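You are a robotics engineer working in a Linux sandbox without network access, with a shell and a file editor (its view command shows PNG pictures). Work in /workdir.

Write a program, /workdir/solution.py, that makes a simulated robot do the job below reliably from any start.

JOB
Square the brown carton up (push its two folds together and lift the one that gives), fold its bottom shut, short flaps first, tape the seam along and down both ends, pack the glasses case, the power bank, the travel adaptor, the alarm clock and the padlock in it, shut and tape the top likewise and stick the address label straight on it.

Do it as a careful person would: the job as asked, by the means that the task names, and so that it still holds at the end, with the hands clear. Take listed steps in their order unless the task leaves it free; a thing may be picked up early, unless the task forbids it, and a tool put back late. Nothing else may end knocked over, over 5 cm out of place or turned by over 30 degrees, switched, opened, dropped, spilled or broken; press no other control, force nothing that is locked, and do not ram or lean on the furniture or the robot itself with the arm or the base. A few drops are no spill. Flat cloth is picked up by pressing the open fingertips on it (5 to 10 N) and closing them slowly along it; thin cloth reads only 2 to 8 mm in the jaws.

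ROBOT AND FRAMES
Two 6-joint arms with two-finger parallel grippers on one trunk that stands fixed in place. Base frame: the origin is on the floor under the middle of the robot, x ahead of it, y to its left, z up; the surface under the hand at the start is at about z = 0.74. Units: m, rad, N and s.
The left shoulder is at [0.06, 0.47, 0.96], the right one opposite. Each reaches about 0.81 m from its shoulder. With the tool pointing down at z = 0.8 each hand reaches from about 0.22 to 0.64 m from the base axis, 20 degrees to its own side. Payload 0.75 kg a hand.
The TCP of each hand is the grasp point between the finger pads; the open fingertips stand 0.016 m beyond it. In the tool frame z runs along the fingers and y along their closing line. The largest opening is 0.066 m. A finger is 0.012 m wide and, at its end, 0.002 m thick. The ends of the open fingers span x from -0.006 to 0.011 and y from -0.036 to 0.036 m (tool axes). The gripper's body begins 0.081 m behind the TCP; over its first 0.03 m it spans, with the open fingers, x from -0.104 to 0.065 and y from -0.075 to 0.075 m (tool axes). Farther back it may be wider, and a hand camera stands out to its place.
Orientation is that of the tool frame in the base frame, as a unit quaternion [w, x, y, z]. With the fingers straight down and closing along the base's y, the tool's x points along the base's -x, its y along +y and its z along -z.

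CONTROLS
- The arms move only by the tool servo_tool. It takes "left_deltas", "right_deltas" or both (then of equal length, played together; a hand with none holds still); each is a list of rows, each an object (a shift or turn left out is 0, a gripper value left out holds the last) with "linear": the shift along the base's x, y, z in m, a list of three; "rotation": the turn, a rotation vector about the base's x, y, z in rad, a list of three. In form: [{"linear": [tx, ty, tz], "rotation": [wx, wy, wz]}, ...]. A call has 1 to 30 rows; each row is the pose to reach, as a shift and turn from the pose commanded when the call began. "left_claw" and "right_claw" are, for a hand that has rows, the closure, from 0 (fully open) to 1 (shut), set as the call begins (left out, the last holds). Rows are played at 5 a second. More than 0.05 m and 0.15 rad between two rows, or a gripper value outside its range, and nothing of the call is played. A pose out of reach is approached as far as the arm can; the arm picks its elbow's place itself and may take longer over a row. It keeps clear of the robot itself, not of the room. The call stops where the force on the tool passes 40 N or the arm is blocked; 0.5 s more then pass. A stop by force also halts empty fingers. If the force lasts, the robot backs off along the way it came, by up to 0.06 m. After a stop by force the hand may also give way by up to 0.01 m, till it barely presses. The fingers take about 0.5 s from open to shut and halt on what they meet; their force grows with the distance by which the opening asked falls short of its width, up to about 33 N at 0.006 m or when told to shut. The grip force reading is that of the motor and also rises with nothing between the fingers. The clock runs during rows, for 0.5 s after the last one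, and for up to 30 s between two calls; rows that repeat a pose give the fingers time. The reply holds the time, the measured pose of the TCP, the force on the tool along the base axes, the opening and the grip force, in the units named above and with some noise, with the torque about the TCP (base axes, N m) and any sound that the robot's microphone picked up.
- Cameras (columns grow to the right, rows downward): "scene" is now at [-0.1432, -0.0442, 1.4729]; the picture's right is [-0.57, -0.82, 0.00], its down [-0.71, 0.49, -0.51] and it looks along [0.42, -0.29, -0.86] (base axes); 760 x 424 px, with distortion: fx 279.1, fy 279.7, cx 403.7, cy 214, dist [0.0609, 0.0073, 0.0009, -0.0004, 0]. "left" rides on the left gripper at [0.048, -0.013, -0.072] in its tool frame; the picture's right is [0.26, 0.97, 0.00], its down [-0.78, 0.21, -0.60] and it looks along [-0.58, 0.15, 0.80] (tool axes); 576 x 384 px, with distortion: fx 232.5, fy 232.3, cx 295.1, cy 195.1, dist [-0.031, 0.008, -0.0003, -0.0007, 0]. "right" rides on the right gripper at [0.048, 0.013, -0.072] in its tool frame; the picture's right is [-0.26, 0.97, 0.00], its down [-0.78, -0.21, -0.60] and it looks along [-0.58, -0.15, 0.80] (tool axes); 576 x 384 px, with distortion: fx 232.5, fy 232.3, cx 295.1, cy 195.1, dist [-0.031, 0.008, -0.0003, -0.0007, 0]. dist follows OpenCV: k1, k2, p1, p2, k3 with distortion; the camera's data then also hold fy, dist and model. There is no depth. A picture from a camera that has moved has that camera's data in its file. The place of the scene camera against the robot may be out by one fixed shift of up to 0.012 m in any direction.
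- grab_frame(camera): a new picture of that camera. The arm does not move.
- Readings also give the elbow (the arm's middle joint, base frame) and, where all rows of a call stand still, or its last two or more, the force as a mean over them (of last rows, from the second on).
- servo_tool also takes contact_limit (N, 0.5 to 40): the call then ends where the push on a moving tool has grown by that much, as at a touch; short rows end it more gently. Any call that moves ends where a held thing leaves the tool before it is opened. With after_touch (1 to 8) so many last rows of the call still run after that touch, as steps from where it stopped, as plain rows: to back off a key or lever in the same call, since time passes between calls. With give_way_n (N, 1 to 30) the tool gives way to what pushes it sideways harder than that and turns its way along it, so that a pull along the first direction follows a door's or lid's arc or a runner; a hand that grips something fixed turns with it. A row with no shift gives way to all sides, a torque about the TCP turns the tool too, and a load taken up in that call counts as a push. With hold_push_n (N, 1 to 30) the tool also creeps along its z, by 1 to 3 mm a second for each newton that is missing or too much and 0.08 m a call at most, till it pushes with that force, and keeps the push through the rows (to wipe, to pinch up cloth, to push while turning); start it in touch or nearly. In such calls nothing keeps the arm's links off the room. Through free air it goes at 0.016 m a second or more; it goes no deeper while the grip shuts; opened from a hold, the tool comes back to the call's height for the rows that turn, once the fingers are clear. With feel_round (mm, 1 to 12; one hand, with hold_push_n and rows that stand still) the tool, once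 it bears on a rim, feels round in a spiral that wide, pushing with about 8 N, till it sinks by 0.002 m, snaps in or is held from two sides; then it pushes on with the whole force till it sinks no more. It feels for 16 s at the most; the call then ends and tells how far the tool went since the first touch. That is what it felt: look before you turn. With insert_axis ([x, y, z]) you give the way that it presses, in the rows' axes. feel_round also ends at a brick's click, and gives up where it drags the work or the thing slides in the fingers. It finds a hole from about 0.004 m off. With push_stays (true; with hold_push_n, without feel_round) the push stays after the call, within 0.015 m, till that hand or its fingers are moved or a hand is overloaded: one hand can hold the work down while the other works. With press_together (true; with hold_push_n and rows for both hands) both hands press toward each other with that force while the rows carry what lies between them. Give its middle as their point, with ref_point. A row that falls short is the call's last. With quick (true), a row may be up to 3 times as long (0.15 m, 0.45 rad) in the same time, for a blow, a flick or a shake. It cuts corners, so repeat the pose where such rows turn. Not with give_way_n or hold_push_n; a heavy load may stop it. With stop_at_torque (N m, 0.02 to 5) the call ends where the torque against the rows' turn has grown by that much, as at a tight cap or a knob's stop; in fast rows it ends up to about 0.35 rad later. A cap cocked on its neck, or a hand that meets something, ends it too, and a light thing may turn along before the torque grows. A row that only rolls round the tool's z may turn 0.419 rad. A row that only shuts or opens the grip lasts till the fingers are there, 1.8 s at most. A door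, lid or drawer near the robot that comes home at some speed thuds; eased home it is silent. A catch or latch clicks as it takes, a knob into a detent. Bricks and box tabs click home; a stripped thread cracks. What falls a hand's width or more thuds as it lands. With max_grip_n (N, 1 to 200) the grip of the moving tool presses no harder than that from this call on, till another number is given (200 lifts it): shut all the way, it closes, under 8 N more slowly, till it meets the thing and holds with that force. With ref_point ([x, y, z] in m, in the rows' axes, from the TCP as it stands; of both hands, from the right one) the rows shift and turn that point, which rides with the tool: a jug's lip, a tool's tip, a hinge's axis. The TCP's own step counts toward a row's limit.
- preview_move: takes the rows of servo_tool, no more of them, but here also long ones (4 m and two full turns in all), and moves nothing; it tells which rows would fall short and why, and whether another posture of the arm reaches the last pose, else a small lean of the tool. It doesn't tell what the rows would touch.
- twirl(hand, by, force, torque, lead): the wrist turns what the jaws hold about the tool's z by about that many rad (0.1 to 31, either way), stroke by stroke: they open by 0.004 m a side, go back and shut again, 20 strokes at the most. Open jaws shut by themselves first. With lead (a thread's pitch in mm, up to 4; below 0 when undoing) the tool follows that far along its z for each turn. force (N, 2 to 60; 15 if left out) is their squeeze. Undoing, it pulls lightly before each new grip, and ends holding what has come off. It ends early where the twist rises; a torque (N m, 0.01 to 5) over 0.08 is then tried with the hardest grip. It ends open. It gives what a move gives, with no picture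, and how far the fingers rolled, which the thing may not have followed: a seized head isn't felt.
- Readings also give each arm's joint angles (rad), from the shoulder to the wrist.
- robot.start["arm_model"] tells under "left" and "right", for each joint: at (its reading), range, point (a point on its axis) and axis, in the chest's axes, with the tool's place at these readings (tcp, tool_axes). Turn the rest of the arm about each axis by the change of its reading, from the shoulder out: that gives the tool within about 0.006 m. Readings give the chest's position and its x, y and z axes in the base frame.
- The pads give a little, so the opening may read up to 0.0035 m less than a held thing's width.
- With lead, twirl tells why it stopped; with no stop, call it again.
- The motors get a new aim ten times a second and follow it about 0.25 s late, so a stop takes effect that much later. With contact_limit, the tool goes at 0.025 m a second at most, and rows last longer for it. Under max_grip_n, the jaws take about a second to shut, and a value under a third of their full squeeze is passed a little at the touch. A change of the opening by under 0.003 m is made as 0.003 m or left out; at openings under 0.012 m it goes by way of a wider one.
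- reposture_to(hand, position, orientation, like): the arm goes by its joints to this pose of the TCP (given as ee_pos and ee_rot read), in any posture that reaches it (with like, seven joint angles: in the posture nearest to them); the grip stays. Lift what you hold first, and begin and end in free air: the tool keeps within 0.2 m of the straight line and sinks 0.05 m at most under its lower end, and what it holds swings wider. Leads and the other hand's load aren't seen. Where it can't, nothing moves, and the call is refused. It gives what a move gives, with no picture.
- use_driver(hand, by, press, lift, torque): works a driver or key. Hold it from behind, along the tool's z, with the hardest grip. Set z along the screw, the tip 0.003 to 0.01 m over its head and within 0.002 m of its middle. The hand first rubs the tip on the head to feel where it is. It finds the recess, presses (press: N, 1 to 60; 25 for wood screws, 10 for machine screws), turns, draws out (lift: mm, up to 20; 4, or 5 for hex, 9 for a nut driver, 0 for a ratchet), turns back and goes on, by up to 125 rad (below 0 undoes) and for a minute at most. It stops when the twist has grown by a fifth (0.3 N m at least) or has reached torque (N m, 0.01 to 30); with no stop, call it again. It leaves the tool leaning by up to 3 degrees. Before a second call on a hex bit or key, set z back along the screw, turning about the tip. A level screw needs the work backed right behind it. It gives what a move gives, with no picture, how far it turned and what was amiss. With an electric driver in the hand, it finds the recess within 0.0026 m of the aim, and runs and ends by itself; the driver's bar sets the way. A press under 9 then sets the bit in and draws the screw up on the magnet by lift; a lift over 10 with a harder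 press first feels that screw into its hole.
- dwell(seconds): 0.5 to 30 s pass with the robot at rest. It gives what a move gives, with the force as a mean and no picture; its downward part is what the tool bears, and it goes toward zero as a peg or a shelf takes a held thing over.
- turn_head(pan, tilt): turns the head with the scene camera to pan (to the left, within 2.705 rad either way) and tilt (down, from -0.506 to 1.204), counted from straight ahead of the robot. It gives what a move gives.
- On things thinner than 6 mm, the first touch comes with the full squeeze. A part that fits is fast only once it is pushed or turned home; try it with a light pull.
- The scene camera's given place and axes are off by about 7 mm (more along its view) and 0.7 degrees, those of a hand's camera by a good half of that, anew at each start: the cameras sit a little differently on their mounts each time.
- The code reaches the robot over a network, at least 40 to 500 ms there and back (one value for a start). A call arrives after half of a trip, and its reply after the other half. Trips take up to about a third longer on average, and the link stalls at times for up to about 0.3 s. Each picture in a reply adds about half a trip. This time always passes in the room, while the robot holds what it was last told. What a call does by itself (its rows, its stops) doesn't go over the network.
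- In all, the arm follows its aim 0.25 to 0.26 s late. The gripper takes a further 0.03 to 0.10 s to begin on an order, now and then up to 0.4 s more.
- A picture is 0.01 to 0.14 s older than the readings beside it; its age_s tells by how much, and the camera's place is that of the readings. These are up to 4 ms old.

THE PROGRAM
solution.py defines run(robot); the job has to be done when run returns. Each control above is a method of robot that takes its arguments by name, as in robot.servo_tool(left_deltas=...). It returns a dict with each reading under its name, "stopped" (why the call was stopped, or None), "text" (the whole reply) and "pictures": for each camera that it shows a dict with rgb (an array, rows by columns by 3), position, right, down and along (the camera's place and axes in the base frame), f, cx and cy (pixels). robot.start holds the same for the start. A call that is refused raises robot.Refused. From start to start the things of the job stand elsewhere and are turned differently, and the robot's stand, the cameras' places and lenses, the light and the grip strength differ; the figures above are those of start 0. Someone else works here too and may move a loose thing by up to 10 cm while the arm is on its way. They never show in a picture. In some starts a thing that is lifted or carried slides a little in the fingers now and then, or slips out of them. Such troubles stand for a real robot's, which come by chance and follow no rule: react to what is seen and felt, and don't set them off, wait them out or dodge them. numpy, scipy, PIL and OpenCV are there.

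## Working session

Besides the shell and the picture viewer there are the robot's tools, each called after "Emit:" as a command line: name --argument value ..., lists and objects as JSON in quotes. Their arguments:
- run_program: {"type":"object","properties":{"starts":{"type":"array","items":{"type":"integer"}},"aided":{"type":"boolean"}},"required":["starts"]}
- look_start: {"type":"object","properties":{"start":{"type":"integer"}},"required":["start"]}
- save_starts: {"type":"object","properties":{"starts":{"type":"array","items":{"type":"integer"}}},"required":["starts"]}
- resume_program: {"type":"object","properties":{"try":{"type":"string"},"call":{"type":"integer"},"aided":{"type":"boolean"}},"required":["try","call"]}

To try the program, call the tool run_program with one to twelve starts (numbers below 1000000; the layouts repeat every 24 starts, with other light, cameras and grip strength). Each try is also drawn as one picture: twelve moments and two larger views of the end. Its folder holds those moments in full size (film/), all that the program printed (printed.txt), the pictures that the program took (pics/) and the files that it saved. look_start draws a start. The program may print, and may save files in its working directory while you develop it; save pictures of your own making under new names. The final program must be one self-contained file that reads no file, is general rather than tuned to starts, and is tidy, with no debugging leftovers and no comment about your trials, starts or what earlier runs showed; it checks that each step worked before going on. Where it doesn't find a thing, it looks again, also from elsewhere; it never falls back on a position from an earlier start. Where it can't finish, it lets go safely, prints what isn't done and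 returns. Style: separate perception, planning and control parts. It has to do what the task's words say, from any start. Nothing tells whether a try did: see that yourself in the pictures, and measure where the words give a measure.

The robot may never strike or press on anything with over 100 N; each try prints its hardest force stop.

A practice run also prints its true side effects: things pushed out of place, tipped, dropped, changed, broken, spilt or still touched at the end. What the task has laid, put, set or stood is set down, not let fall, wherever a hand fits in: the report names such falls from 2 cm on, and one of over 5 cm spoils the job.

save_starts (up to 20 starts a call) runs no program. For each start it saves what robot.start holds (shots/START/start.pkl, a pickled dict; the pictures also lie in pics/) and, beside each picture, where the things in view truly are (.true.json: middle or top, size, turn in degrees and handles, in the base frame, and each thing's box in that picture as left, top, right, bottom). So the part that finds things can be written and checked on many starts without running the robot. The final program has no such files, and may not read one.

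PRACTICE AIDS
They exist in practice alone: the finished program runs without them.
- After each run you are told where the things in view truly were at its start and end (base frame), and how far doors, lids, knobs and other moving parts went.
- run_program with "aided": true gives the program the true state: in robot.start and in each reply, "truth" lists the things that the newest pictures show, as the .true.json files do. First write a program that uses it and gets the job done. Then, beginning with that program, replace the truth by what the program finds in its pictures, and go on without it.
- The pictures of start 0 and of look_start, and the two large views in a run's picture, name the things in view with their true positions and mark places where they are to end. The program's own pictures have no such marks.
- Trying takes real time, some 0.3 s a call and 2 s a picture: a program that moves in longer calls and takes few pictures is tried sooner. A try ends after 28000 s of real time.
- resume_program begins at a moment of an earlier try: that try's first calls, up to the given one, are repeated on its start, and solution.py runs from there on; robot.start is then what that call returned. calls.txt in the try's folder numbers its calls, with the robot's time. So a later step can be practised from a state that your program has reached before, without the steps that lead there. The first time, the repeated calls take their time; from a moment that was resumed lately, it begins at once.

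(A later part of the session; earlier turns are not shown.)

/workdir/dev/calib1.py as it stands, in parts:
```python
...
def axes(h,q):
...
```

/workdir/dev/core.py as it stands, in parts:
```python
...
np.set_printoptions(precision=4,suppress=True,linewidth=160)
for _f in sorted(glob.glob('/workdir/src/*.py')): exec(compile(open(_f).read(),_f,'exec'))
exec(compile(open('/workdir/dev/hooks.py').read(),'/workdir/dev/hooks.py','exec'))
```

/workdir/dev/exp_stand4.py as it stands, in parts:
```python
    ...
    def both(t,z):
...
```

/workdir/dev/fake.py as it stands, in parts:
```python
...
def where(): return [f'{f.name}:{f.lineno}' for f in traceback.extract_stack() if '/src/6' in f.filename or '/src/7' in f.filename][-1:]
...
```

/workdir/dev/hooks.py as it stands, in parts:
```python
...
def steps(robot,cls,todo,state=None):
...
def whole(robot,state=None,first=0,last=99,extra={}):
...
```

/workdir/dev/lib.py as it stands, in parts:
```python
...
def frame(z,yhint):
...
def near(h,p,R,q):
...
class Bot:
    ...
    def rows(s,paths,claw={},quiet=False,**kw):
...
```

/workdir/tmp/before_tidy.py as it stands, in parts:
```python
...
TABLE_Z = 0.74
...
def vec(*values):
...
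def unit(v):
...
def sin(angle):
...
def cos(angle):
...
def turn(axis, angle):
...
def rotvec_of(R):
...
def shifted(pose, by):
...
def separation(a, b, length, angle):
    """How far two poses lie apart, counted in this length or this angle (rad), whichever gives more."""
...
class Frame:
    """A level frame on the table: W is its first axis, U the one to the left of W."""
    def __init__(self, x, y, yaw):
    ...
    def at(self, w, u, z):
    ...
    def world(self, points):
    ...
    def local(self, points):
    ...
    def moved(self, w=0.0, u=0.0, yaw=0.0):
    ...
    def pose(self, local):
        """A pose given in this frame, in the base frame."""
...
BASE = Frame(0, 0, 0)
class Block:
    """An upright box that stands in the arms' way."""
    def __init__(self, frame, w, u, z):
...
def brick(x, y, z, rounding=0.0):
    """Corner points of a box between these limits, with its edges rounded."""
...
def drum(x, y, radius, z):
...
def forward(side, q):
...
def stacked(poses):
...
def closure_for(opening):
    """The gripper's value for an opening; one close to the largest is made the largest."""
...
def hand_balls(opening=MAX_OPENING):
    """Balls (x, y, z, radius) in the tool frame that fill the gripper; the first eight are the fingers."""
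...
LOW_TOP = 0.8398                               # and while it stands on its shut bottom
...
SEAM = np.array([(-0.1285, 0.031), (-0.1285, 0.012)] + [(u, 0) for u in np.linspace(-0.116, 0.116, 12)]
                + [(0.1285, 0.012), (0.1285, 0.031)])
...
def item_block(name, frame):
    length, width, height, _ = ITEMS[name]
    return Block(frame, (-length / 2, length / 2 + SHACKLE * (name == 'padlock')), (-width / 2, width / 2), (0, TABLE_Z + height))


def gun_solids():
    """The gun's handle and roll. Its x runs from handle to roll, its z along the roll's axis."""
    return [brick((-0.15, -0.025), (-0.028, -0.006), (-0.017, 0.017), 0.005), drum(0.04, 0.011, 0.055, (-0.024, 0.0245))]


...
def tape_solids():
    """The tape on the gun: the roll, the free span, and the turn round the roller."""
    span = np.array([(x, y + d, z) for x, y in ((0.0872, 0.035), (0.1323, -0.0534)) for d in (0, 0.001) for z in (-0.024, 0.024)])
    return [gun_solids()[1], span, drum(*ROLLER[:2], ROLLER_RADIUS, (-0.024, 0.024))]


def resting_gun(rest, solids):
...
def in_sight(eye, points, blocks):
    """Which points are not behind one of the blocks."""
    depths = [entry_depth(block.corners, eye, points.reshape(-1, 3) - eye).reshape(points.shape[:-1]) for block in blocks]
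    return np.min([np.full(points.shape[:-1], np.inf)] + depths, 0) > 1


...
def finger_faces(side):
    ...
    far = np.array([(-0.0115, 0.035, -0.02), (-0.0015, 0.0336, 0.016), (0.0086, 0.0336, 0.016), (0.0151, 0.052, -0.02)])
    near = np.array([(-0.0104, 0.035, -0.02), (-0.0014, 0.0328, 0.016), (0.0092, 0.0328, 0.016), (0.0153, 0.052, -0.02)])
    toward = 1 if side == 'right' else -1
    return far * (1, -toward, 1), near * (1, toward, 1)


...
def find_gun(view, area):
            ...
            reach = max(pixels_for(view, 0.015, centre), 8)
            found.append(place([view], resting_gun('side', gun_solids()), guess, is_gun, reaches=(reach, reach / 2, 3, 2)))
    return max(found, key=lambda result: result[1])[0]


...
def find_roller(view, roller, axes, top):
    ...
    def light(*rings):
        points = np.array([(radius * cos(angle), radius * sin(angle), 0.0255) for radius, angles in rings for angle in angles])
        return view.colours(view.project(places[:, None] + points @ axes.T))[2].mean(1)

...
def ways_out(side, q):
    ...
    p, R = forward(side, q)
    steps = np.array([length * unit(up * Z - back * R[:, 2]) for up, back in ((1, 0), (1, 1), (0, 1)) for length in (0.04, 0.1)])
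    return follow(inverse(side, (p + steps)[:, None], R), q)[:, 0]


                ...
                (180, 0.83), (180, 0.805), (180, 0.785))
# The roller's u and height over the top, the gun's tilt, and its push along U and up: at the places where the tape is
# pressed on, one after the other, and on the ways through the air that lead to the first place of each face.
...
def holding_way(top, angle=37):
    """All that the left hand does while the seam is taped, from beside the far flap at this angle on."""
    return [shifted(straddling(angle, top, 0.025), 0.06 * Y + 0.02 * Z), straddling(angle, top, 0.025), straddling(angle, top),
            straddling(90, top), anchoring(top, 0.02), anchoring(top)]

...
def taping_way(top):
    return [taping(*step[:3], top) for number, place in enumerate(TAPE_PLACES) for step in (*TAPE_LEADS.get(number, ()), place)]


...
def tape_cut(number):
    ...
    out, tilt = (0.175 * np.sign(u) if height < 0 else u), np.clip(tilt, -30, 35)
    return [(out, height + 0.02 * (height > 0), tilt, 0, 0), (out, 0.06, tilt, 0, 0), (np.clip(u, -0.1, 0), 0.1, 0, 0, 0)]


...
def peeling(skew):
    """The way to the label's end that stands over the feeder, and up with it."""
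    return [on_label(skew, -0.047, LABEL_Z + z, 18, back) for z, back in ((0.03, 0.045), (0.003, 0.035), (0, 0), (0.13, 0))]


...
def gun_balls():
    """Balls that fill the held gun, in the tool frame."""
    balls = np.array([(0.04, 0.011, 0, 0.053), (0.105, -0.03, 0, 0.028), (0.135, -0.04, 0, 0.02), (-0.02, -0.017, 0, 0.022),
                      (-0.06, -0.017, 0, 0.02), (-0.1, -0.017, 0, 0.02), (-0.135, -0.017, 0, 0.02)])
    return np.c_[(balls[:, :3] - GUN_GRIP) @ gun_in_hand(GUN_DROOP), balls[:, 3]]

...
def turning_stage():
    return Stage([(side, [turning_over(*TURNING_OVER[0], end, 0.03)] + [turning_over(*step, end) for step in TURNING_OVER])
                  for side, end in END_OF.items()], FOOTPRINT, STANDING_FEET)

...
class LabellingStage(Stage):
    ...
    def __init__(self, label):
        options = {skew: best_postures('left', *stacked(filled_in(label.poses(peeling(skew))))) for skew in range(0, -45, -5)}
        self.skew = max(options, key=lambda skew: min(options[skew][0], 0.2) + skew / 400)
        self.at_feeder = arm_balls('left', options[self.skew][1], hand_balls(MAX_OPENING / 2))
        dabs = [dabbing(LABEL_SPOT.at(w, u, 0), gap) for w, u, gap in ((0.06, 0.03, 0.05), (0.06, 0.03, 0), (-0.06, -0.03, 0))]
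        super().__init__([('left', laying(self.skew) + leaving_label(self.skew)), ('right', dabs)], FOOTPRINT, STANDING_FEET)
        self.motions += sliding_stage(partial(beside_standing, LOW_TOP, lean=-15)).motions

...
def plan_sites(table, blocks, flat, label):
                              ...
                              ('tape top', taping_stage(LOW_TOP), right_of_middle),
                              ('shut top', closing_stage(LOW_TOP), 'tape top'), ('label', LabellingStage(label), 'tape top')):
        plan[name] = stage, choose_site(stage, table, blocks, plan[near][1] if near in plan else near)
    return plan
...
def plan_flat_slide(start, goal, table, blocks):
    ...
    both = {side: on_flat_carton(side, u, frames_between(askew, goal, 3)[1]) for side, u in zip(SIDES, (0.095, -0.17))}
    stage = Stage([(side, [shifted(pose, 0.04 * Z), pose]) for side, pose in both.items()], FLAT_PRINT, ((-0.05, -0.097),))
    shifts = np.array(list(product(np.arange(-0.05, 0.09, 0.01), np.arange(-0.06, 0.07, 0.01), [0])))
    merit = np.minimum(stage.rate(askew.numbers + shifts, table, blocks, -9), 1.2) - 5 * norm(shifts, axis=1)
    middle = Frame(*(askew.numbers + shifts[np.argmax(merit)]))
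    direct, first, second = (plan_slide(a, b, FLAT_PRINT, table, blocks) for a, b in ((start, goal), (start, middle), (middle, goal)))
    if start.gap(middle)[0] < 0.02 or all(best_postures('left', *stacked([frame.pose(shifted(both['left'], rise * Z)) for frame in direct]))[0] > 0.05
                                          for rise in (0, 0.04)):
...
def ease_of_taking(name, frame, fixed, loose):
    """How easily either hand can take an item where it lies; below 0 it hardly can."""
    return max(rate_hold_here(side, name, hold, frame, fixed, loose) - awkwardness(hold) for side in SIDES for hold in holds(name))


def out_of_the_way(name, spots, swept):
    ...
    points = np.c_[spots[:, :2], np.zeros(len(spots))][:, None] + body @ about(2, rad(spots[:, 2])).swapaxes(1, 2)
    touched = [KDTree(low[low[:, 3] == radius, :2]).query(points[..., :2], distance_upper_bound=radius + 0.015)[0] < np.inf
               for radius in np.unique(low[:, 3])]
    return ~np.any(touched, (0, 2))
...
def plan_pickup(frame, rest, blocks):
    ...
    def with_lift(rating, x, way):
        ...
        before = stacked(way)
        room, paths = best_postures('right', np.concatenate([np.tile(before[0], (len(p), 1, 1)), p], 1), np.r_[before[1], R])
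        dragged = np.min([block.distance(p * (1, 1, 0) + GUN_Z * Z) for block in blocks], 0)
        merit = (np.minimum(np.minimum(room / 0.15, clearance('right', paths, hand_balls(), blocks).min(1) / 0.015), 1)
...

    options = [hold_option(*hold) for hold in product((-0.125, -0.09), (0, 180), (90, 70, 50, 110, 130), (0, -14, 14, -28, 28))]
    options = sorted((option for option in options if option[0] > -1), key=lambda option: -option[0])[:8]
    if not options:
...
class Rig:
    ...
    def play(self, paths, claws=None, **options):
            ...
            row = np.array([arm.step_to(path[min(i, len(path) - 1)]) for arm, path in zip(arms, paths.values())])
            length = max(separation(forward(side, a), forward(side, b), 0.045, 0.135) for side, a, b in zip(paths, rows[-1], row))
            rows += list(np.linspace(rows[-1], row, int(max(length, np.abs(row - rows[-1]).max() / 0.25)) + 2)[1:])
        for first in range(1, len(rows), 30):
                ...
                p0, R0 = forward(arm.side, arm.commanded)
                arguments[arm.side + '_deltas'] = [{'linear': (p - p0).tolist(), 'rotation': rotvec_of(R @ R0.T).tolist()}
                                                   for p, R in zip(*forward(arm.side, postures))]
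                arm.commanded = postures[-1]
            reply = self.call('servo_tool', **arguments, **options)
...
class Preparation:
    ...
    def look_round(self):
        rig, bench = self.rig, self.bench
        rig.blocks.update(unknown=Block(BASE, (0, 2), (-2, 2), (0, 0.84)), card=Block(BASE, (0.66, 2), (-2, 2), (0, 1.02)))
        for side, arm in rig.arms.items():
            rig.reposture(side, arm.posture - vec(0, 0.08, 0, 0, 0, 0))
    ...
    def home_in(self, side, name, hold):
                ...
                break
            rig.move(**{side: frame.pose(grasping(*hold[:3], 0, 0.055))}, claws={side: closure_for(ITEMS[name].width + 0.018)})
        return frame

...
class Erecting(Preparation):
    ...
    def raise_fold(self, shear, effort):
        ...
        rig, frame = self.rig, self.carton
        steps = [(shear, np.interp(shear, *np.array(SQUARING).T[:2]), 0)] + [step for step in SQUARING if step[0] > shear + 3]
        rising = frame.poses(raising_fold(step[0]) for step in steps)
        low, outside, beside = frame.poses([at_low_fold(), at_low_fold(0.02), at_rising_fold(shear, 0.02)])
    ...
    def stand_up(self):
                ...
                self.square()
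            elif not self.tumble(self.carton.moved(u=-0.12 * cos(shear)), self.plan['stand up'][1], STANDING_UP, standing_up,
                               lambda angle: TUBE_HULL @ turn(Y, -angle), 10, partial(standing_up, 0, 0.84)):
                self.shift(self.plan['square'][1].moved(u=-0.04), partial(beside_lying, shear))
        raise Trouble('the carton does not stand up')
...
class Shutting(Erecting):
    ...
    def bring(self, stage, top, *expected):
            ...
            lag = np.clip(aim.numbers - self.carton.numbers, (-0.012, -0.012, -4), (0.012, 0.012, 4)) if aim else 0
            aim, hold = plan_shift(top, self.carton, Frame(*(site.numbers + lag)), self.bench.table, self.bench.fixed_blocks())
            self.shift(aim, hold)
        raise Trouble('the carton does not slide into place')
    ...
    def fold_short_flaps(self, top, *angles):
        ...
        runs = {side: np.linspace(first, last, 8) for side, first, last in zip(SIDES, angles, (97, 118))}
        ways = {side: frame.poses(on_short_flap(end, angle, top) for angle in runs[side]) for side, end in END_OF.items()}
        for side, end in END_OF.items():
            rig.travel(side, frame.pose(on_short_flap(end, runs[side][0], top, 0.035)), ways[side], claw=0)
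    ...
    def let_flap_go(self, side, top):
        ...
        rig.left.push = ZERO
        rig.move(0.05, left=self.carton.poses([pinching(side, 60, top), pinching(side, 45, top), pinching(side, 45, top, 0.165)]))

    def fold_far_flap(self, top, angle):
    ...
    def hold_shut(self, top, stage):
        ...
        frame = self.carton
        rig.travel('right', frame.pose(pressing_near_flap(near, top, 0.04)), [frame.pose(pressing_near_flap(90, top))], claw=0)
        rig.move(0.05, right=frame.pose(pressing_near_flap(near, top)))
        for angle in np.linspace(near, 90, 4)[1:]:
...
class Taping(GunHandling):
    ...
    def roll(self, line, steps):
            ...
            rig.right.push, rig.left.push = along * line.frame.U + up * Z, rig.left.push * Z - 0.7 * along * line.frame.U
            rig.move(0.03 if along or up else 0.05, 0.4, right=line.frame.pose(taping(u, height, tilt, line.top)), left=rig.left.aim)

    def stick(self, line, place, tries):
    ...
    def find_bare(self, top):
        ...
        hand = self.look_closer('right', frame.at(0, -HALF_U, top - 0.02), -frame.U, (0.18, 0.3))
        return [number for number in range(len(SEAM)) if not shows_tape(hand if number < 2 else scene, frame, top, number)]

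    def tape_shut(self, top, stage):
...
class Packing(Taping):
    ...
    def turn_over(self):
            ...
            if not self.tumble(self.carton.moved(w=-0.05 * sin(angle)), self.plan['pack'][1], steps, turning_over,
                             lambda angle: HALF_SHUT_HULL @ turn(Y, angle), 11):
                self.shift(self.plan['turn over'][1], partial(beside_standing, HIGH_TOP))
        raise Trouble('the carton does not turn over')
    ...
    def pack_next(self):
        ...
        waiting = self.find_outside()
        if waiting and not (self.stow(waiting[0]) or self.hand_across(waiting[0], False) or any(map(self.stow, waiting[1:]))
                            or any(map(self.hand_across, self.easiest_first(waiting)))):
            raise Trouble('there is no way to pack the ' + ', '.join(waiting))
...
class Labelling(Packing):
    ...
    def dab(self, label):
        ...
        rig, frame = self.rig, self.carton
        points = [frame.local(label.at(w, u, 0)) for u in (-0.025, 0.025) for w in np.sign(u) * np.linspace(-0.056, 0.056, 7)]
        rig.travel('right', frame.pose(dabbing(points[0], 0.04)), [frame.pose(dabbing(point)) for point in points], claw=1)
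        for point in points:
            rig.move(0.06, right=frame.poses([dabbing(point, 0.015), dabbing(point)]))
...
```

```bash
cd /workdir; cp -r src tmp/src_before_tidy; cat > tmp/tidy.py <<'P'
import glob
E={
('20',66):'''        nearer = np.abs(first - q).sum(-1, keepdims=True) < np.abs(second - q).sum(-1, keepdims=True)
        q = np.where(nearer, first, second)''',
('25',23):'''# how the gun can rest on the table: its axes in a frame whose W runs from handle to roll, and its origin's height''',
('25',76):'''    return Block(frame, (-length / 2, length / 2 + SHACKLE * (name == 'padlock')), (-width / 2, width / 2),
                 (0, TABLE_Z + height))''',
('25',81):'''    return [brick((-0.15, -0.025), (-0.028, -0.006), (-0.017, 0.017), 0.005),
            drum(0.04, 0.011, 0.055, (-0.024, 0.0245))]''',
('25',92):'''    span = np.array([(x, y + d, z) for x, y in ((0.0872, 0.035), (0.1323, -0.0534))
                     for d in (0, 0.001) for z in (-0.024, 0.024)])''',
('30',185):'''    depths = [entry_depth(block.corners, eye, points.reshape(-1, 3) - eye).reshape(points.shape[:-1])
              for block in blocks]''',
('30',302):'''    """A guess (x, y, yaw, ...) for the solids shape(values), slid and turned while they cover more of a colour."""''',
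('30',306):'''        last, trials = values, values + np.r_[0 * steps[:1], steps, -steps]
        values = max(trials, key=lambda trial: coverage(view, shape(trial), colour))''',
('32',15):'''    near = np.array([(-0.0104, 0.035, -0.02), (-0.0014, 0.0328, 0.016), (0.0092, 0.0328, 0.016),
                     (0.0153, 0.052, -0.02)])''',
('32',28):'''            unknowns[side, 'offsets'] = np.zeros(6), OFFSET_SPREAD
            unknowns[side, 'mount'] = np.zeros(6), MOUNT_SPREAD''',
('32',37):'''        targets += [(Frame(*self.values[name]).world(thing[1]), *thing[2:]) for name, thing in self.things.items()]''',
('34',119):'''            found.append(place([view], resting_gun('side', gun_solids()), guess, is_gun,
                               reaches=(reach, reach / 2, 3, 2)))''',
('34',124):'''    """How well the gun that rests this way, with its handle or middle near a point, matches a view; and its frame."""''',
('34',138):'''    guess = Frame(*slid_over(view, shape, max(guesses, key=score), colour))
    reach = max(pixels_for(view, 0.012, point), 6)''',
('34',155):'''    """Where the held gun's roller rests on this top, by its black end; or None. Its place is given roughly."""''',
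('34',159):'''        points = np.array([(radius * cos(angle), radius * sin(angle), 0.0255)
                           for radius, angles in rings for angle in angles])''',
('34',176):'''    """Whether a place of the seam is yellower than the board beside it; the carton may be turned over by an angle."""''',
('40',34):'''    return (np.where(first, room[..., 0], room[..., 1]),
            np.where(first[..., None, None], paths[..., 0, :, :], paths[..., 1, :, :]))''',
('40',40):'''    steps = np.array([length * unit(up * Z - back * R[:, 2])
                      for up, back in ((1, 0), (1, 1), (0, 1)) for length in (0.04, 0.1)])''',
('40',45):'''    """The corners of the way between two postures. The wrist passes straight only while all other joints rest."""''',
('42',18):'''                       + [(u, 0.012, np.interp(u, *TAPE_TILTS), 1.2, -4.5)''',
('42',31):'''GUN_LEAN, GUN_DROOP = 44, 50                   # the hand's lean toward the handle at the grasp, and once the gun hangs''',
('42',128):'''    return [shifted(straddling(angle, top, 0.025), 0.06 * Y + 0.02 * Z), straddling(angle, top, 0.025),
            straddling(angle, top), straddling(90, top), anchoring(top, 0.02), anchoring(top)]''',
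('42',129):None,
('42',181):'''    """The way that lays the gun on its side when it hangs from x on its handle; the jaws close `across` in its axes.''',
('42',203):'''    return [taping(*step[:3], top) for number, place in enumerate(TAPE_PLACES)
            for step in (*TAPE_LEADS.get(number, ()), place)]''',
('42',218):'''    return [(out, height + 0.02 * (height > 0), tilt, 0, 0), (out, 0.06, tilt, 0, 0),
            (np.clip(u, -0.1, 0), 0.1, 0, 0, 0)]''',
('42',229):'''    return [on_label(skew, -0.047, LABEL_Z + z, 18, back)
            for z, back in ((0.03, 0.045), (0.003, 0.035), (0, 0), (0.13, 0))]''',
('42',258):'''    balls = np.array([(0.04, 0.011, 0, 0.053), (0.105, -0.03, 0, 0.028), (0.135, -0.04, 0, 0.02),
                      (-0.02, -0.017, 0, 0.022), (-0.06, -0.017, 0, 0.02), (-0.1, -0.017, 0, 0.02),
                      (-0.135, -0.017, 0, 0.02)])''',
('42',259):None,
('44',97):'''    return Stage([(side, [turning_over(*TURNING_OVER[0], end, 0.03)]
                   + [turning_over(*step, end) for step in TURNING_OVER])''',
('44',109):'''        options = {skew: best_postures('left', *stacked(filled_in(label.poses(peeling(skew)))))
                   for skew in range(0, -45, -5)}''',
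('44',112):'''        dabs = [dabbing(LABEL_SPOT.at(w, u, 0), gap)
                for w, u, gap in ((0.06, 0.03, 0.05), (0.06, 0.03, 0), (-0.06, -0.03, 0))]''',
('44',113):'''        super().__init__([('left', laying(self.skew) + leaving_label(self.skew)), ('right', dabs)],
                         FOOTPRINT, STANDING_FEET)''',
('44',148):'''                              ('shut top', closing_stage(LOW_TOP), 'tape top'),
                              ('label', LabellingStage(label), 'tape top')):''',
('44',241):'''    stage = Stage([(side, [shifted(pose, 0.04 * Z), pose]) for side, pose in both.items()],
                  FLAT_PRINT, ((-0.05, -0.097),))''',
('44',245):'''    direct, first, second = (plan_slide(a, b, FLAT_PRINT, table, blocks)
                             for a, b in ((start, goal), (start, middle), (middle, goal)))''',
('44',246):'''    left_ways = ([frame.pose(shifted(both['left'], rise * Z)) for frame in direct] for rise in (0, 0.04))
    if start.gap(middle)[0] < 0.02 or all(best_postures('left', *stacked(way))[0] > 0.05 for way in left_ways):''',
('44',247):None,
('46',43):'''    free = clearance(side, path, hand_balls(), fixed).min()
    return min(room / 0.15, free / 0.005, 1) + min(brush, 0.003) / 0.015 - 0.2''',
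('46',48):'''    return max(rate_hold_here(side, name, hold, frame, fixed, loose) - awkwardness(hold)
               for side in SIDES for hold in holds(name))''',
('46',57):'''    touched = [KDTree(low[low[:, 3] == radius, :2]).query(points[..., :2], distance_upper_bound=radius + 0.015)[0]
               < np.inf for radius in np.unique(low[:, 3])]''',
('46',58):None,
('46',89):'''    """A way to slide an item, from behind or from on top, to where it can be taken with more than the least ease."""''',
('46',97):'''        if ease <= least:
            continue
        hands = product(SIDES, (90, 70, 58, 48, 38, 30), (0, -25, 25), (None, 0.018, 0.026, 0.035))''',
('46',101):'''            end = shifted(start, (distance + (gap or 0.005) - 0.005) * way)
            poses = frame.poses([shifted(start, 0.04 * Z), start, end])''',
('46',116):'''        rating = min(1, *rate_motion('right', way, blocks + [gun_blocks(frame, rest)['gun']]))
        return rating - awkwardness((*hold, 0)) / 2, x, way''',
('46',125):'''        room, paths = best_postures('right', np.concatenate([np.tile(before[0], (len(p), 1, 1)), p], 1),
                                    np.r_[before[1], R])''',
('46',132):'''    options = [hold_option(*hold)
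               for hold in product((-0.125, -0.09), (0, 180), (90, 70, 50, 110, 130), (0, -14, 14, -28, 28))]''',
('46',142):'''    grid = product(np.arange(0.36, 0.68, 0.02), np.arange(-0.9, -0.35, 0.03), range(-60, 61, 15))
    spots = np.array([home.numbers, *grid])''',
('46',148):'''    """Two postures between which the upright right hand turns the gun to a goal's heading, low and off the edge."""''',
('50',27):'''        self.taken = None              # that thing's name, a frame on the table, and a way of poses to put it there''',
('50',142):'''            length = max(separation(forward(side, a), forward(side, b), 0.045, 0.135)
                         for side, a, b in zip(paths, rows[-1], row))''',
('50',148):'''                arguments[arm.side + '_deltas'] = [
                    {'linear': (p - p0).tolist(), 'rotation': rotvec_of(R @ R0.T).tolist()}
                    for p, R in zip(*forward(arm.side, postures))]''',
('50',149):None,
('55',50):'''        square = vec(near.x - reach, near.x + reach, near.y - reach, near.y + reach)
        return np.clip(square, whole[[0, 0, 2, 2]], whole[[1, 1, 3, 3]])''',
('60',67):'''                lowered = shifted(arm.aim, (arm.taken[2][-1][0] - arm.aim[0]) * Z)
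                succeeds(self.rig.move, 0.03, contact_limit=12, **{side: lowered})''',
('60',79):'''        rig.blocks.update(unknown=Block(BASE, (0, 2), (-2, 2), (0, 0.84)),
                          card=Block(BASE, (0.66, 2), (-2, 2), (0, 1.02)))''',
('60',155):'''            rig.move(**{side: frame.pose(grasping(*hold[:3], 0, 0.055))},
                     claws={side: closure_for(ITEMS[name].width + 0.018)})''',
('60',174):'''        along = block.centre[0] + vec(-1, 0, 1) * (block.half[0] - 0.02)
        points = frame.world(np.outer(along, X) + (TABLE_Z + 0.025) * Z)''',
('60',243):'''        """Move the easiest of the items that lie in the way or that the carton would cut off; whether there was one."""''',
('60',265):'''        ease = {name: ease_of_taking(name, places[name], fixed, self.bench.loose_blocks(name)) for name in names}
        return sorted(names, key=lambda name: -places[name].y - ease[name])''',
('62',9):'''        both = np.array([self.carton.numbers, site.numbers])
        here, best = stage.rate(both, self.bench.table, self.bench.fixed_blocks(), -9)''',
('62',64):'''        steps = [(shear, np.interp(shear, *np.array(SQUARING).T[:2]), 0)]
        steps += [step for step in SQUARING if step[0] > shear + 3]''',
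('62',144):'''            elif not self.tumble(self.carton.moved(u=-0.12 * cos(shear)), self.plan['stand up'][1], STANDING_UP,
                                 standing_up, lambda angle: TUBE_HULL @ turn(Y, -angle), 10,
                                 partial(standing_up, 0, 0.84)):''',
('62',145):None,
('64',26):'''            aim, hold = plan_shift(top, self.carton, Frame(*(site.numbers + lag)), self.bench.table,
                                   self.bench.fixed_blocks())''',
('64',49):'''        ways = {side: frame.poses(on_short_flap(end, angle, top) for angle in runs[side])
                for side, end in END_OF.items()}''',
('64',98):'''        rig.move(0.05, left=self.carton.poses([pinching(side, 60, top), pinching(side, 45, top),
                                               pinching(side, 45, top, 0.165)]))''',
('64',122):'''        rig.travel('right', frame.pose(pressing_near_flap(near, top, 0.04)), [frame.pose(pressing_near_flap(90, top))],
                   claw=0)''',
('65',45):'''        """Lift the fallen gun by its handle, so lightly that it turns and hangs, and lay it down the right way."""''',
('66',33):'''            rig.right.push = along * line.frame.U + up * Z
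            rig.left.push = rig.left.push * Z - 0.7 * along * line.frame.U''',
('66',34):'''            rig.move(0.03 if along or up else 0.05, 0.4, right=line.frame.pose(taping(u, height, tilt, line.top)),
                     left=rig.left.aim)''',
('66',73):'''        return [number for number in range(len(SEAM))
                if not shows_tape(hand if number < 2 else scene, frame, top, number)]''',
('68',77):'''        if waiting and not (self.stow(waiting[0]) or self.hand_across(waiting[0], False)
                            or any(map(self.stow, waiting[1:]))''',
('70',49):'''        points = [frame.local(label.at(w, u, 0))
                  for u in (-0.025, 0.025) for w in np.sign(u) * np.linspace(-0.056, 0.056, 7)]''',
('70',50):'''        rig.travel('right', frame.pose(dabbing(points[0], 0.04)), [frame.pose(dabbing(point)) for point in points],
                   claw=1)''',
('70',62):'''        meant = Frame(*self.carton.world(LABEL_SPOT.origin)[:2], self.carton.yaw + LABEL_SPOT.yaw)
        self.dab(self.find_stuck_label() or meant)''',
}
for f in sorted(glob.glob('src/*.py')):
    k=f[4:6]; L=open(f).read().split('\n'); out=[]
    for i,l in enumerate(L,1):
        if (k,i) in E:
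            if E[k,i] is None: print('DEL',k,i,l.strip())
            else: out.append(E[k,i])
        else: out.append(l)
    s='\n'.join(out).replace('\n\n\n\n\n','\n\n\n')
    if k=='42': s=s.replace("# The roller's u and height","# the gun's tilt on the top, by the roller's u\nTAPE_TILTS = (-0.115, -0.09, 0.02, 0.06, 0.115), (3, -6, -12, -18, -34)\n# The roller's u and height")
    if k=='68': s=s.replace("\n                             lambda angle: HALF","\n                               lambda angle: HALF")
    open(f,'w').write(s)
P
python3 tmp/tidy.py; dev/build; awk 'length>120' solution.py; python3 - <<'P'
import ast,difflib
a=ast.unparse(ast.parse(open('/workdir/tmp/before_tidy.py').read())).split('\n'); b=ast.unparse(ast.parse(open('/workdir/solution.py').read())).split('\n')
for l in difflib.unified_diff(a,b,n=0,lineterm=''):
    if not l.startswith('@@') and '"""' not in l: print(l[:190])
P
```

```text
DEL 42 129 straddling(90, top), anchoring(top, 0.02), anchoring(top)]
DEL 42 259 (-0.06, -0.017, 0, 0.02), (-0.1, -0.017, 0, 0.02), (-0.135, -0.017, 0, 0.02)])
DEL 44 247 for rise in (0, 0.04)):
DEL 46 58 for radius in np.unique(low[:, 3])]
DEL 50 149 for p, R in zip(*forward(arm.side, postures))]
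DEL 62 145 lambda angle: TUBE_HULL @ turn(Y, -angle), 10, partial(standing_up, 0, 0.84)):
--- 
+++ 
-        q = np.where(np.abs(first - q).sum(-1, keepdims=True) < np.abs(second - q).sum(-1, keepdims=True), first, second)
+        nearer = np.abs(first - q).sum(-1, keepdims=True) < np.abs(second - q).sum(-1, keepdims=True)
+        q = np.where(nearer, first, second)
-        values, last = (max(values + np.r_[0 * steps[:1], steps, -steps], key=lambda trial: coverage(view, shape(trial), colour)), values)
+        last, trials = (values, values + np.r_[0 * steps[:1], steps, -steps])
+        values = max(trials, key=lambda trial: coverage(view, shape(trial), colour))
-            unknowns[side, 'offsets'], unknowns[side, 'mount'] = ((np.zeros(6), OFFSET_SPREAD), (np.zeros(6), MOUNT_SPREAD))
+            unknowns[side, 'offsets'] = (np.zeros(6), OFFSET_SPREAD)
+            unknowns[side, 'mount'] = (np.zeros(6), MOUNT_SPREAD)
-        targets += [(Frame(*self.values[name]).world(self.things[name][1]), *self.things[name][2:]) for name in self.things]
+        targets += [(Frame(*self.values[name]).world(thing[1]), *thing[2:]) for name, thing in self.things.items()]
-    guess, reach = (Frame(*slid_over(view, shape, max(guesses, key=score), colour)), max(pixels_for(view, 0.012, point), 6))
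+    guess = Frame(*slid_over(view, shape, max(guesses, key=score), colour))
+    reach = max(pixels_for(view, 0.012, point), 6)
-TAPE_PLACES = np.array([(-0.1405, -0.03, 50, 5, 0), (-0.1405, -0.005, 47, 5, 0.5)] + [(u, 0.012, np.interp(u, (-0.115, -0.09, 0.02, 0.06, 0.115), (3, -6, -12, -18, -34)), 1.2, -4.5) for u i
+TAPE_TILTS = ((-0.115, -0.09, 0.02, 0.06, 0.115), (3, -6, -12, -18, -34))
+TAPE_PLACES = np.array([(-0.1405, -0.03, 50, 5, 0), (-0.1405, -0.005, 47, 5, 0.5)] + [(u, 0.012, np.interp(u, *TAPE_TILTS), 1.2, -4.5) for u in np.clip(np.linspace(-0.118, 0.118, 12), -0.11
-    if start.gap(middle)[0] < 0.02 or all((best_postures('left', *stacked([frame.pose(shifted(both['left'], rise * Z)) for frame in direct]))[0] > 0.05 for rise in (0, 0.04))):
+    left_ways = ([frame.pose(shifted(both['left'], rise * Z)) for frame in direct] for rise in (0, 0.04))
+    if start.gap(middle)[0] < 0.02 or all((best_postures('left', *stacked(way))[0] > 0.05 for way in left_ways)):
-    return min(room / 0.15, clearance(side, path, hand_balls(), fixed).min() / 0.005, 1) + min(brush, 0.003) / 0.015 - 0.2
+    free = clearance(side, path, hand_balls(), fixed).min()
+    return min(room / 0.15, free / 0.005, 1) + min(brush, 0.003) / 0.015 - 0.2
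-        hands = product(SIDES, (90, 70, 58, 48, 38, 30), (0, -25, 25), (None, 0.018, 0.026, 0.035)) if ease > least else ()
+        if ease <= least:
+            continue
+        hands = product(SIDES, (90, 70, 58, 48, 38, 30), (0, -25, 25), (None, 0.018, 0.026, 0.035))
-            poses = frame.poses([shifted(start, 0.04 * Z), start, shifted(start, (distance + (gap or 0.005) - 0.005) * way)])
+            end = shifted(start, (distance + (gap or 0.005) - 0.005) * way)
+            poses = frame.poses([shifted(start, 0.04 * Z), start, end])
-        return (min(1, *rate_motion('right', way, blocks + [gun_blocks(frame, rest)['gun']])) - awkwardness((*hold, 0)) / 2, x, way)
+        rating = min(1, *rate_motion('right', way, blocks + [gun_blocks(frame, rest)['gun']]))
+        return (rating - awkwardness((*hold, 0)) / 2, x, way)
-    spots = np.array([home.numbers, *product(np.arange(0.36, 0.68, 0.02), np.arange(-0.9, -0.35, 0.03), range(-60, 61, 15))])
+    grid = product(np.arange(0.36, 0.68, 0.02), np.arange(-0.9, -0.35, 0.03), range(-60, 61, 15))
+    spots = np.array([home.numbers, *grid])
-        return np.clip(vec(near.x - reach, near.x + reach, near.y - reach, near.y + reach), whole[[0, 0, 2, 2]], whole[[1, 1, 3, 3]])
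+        square = vec(near.x - reach, near.x + reach, near.y - reach, near.y + reach)
+        return np.clip(square, whole[[0, 0, 2, 2]], whole[[1, 1, 3, 3]])
-                succeeds(self.rig.move, 0.03, contact_limit=12, **{side: shifted(arm.aim, (arm.taken[2][-1][0] - arm.aim[0]) * Z)})
+                lowered = shifted(arm.aim, (arm.taken[2][-1][0] - arm.aim[0]) * Z)
+                succeeds(self.rig.move, 0.03, contact_limit=12, **{side: lowered})
-        points = frame.world(np.outer(block.centre[0] + vec(-1, 0, 1) * (block.half[0] - 0.02), X) + (TABLE_Z + 0.025) * Z)
+        along = block.centre[0] + vec(-1, 0, 1) * (block.half[0] - 0.02)
+        points = frame.world(np.outer(along, X) + (TABLE_Z + 0.025) * Z)
-        return sorted(names, key=lambda name: -places[name].y - ease_of_taking(name, places[name], fixed, self.bench.loose_blocks(name)))
+        ease = {name: ease_of_taking(name, places[name], fixed, self.bench.loose_blocks(name)) for name in names}
+        return sorted(names, key=lambda name: -places[name].y - ease[name])
-        here, best = stage.rate(np.array([self.carton.numbers, site.numbers]), self.bench.table, self.bench.fixed_blocks(), -9)
+        both = np.array([self.carton.numbers, site.numbers])
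+        here, best = stage.rate(both, self.bench.table, self.bench.fixed_blocks(), -9)
-        steps = [(shear, np.interp(shear, *np.array(SQUARING).T[:2]), 0)] + [step for step in SQUARING if step[0] > shear + 3]
+        steps = [(shear, np.interp(shear, *np.array(SQUARING).T[:2]), 0)]
+        steps += [step for step in SQUARING if step[0] > shear + 3]
-            rig.right.push, rig.left.push = (along * line.frame.U + up * Z, rig.left.push * Z - 0.7 * along * line.frame.U)
+            rig.right.push = along * line.frame.U + up * Z
+            rig.left.push = rig.left.push * Z - 0.7 * along * line.frame.U
-        self.dab(self.find_stuck_label() or Frame(*self.carton.world(LABEL_SPOT.origin)[:2], self.carton.yaw + LABEL_SPOT.yaw))
+        meant = Frame(*self.carton.world(LABEL_SPOT.origin)[:2], self.carton.yaw + LABEL_SPOT.yaw)
+        self.dab(self.find_stuck_label() or meant)
```

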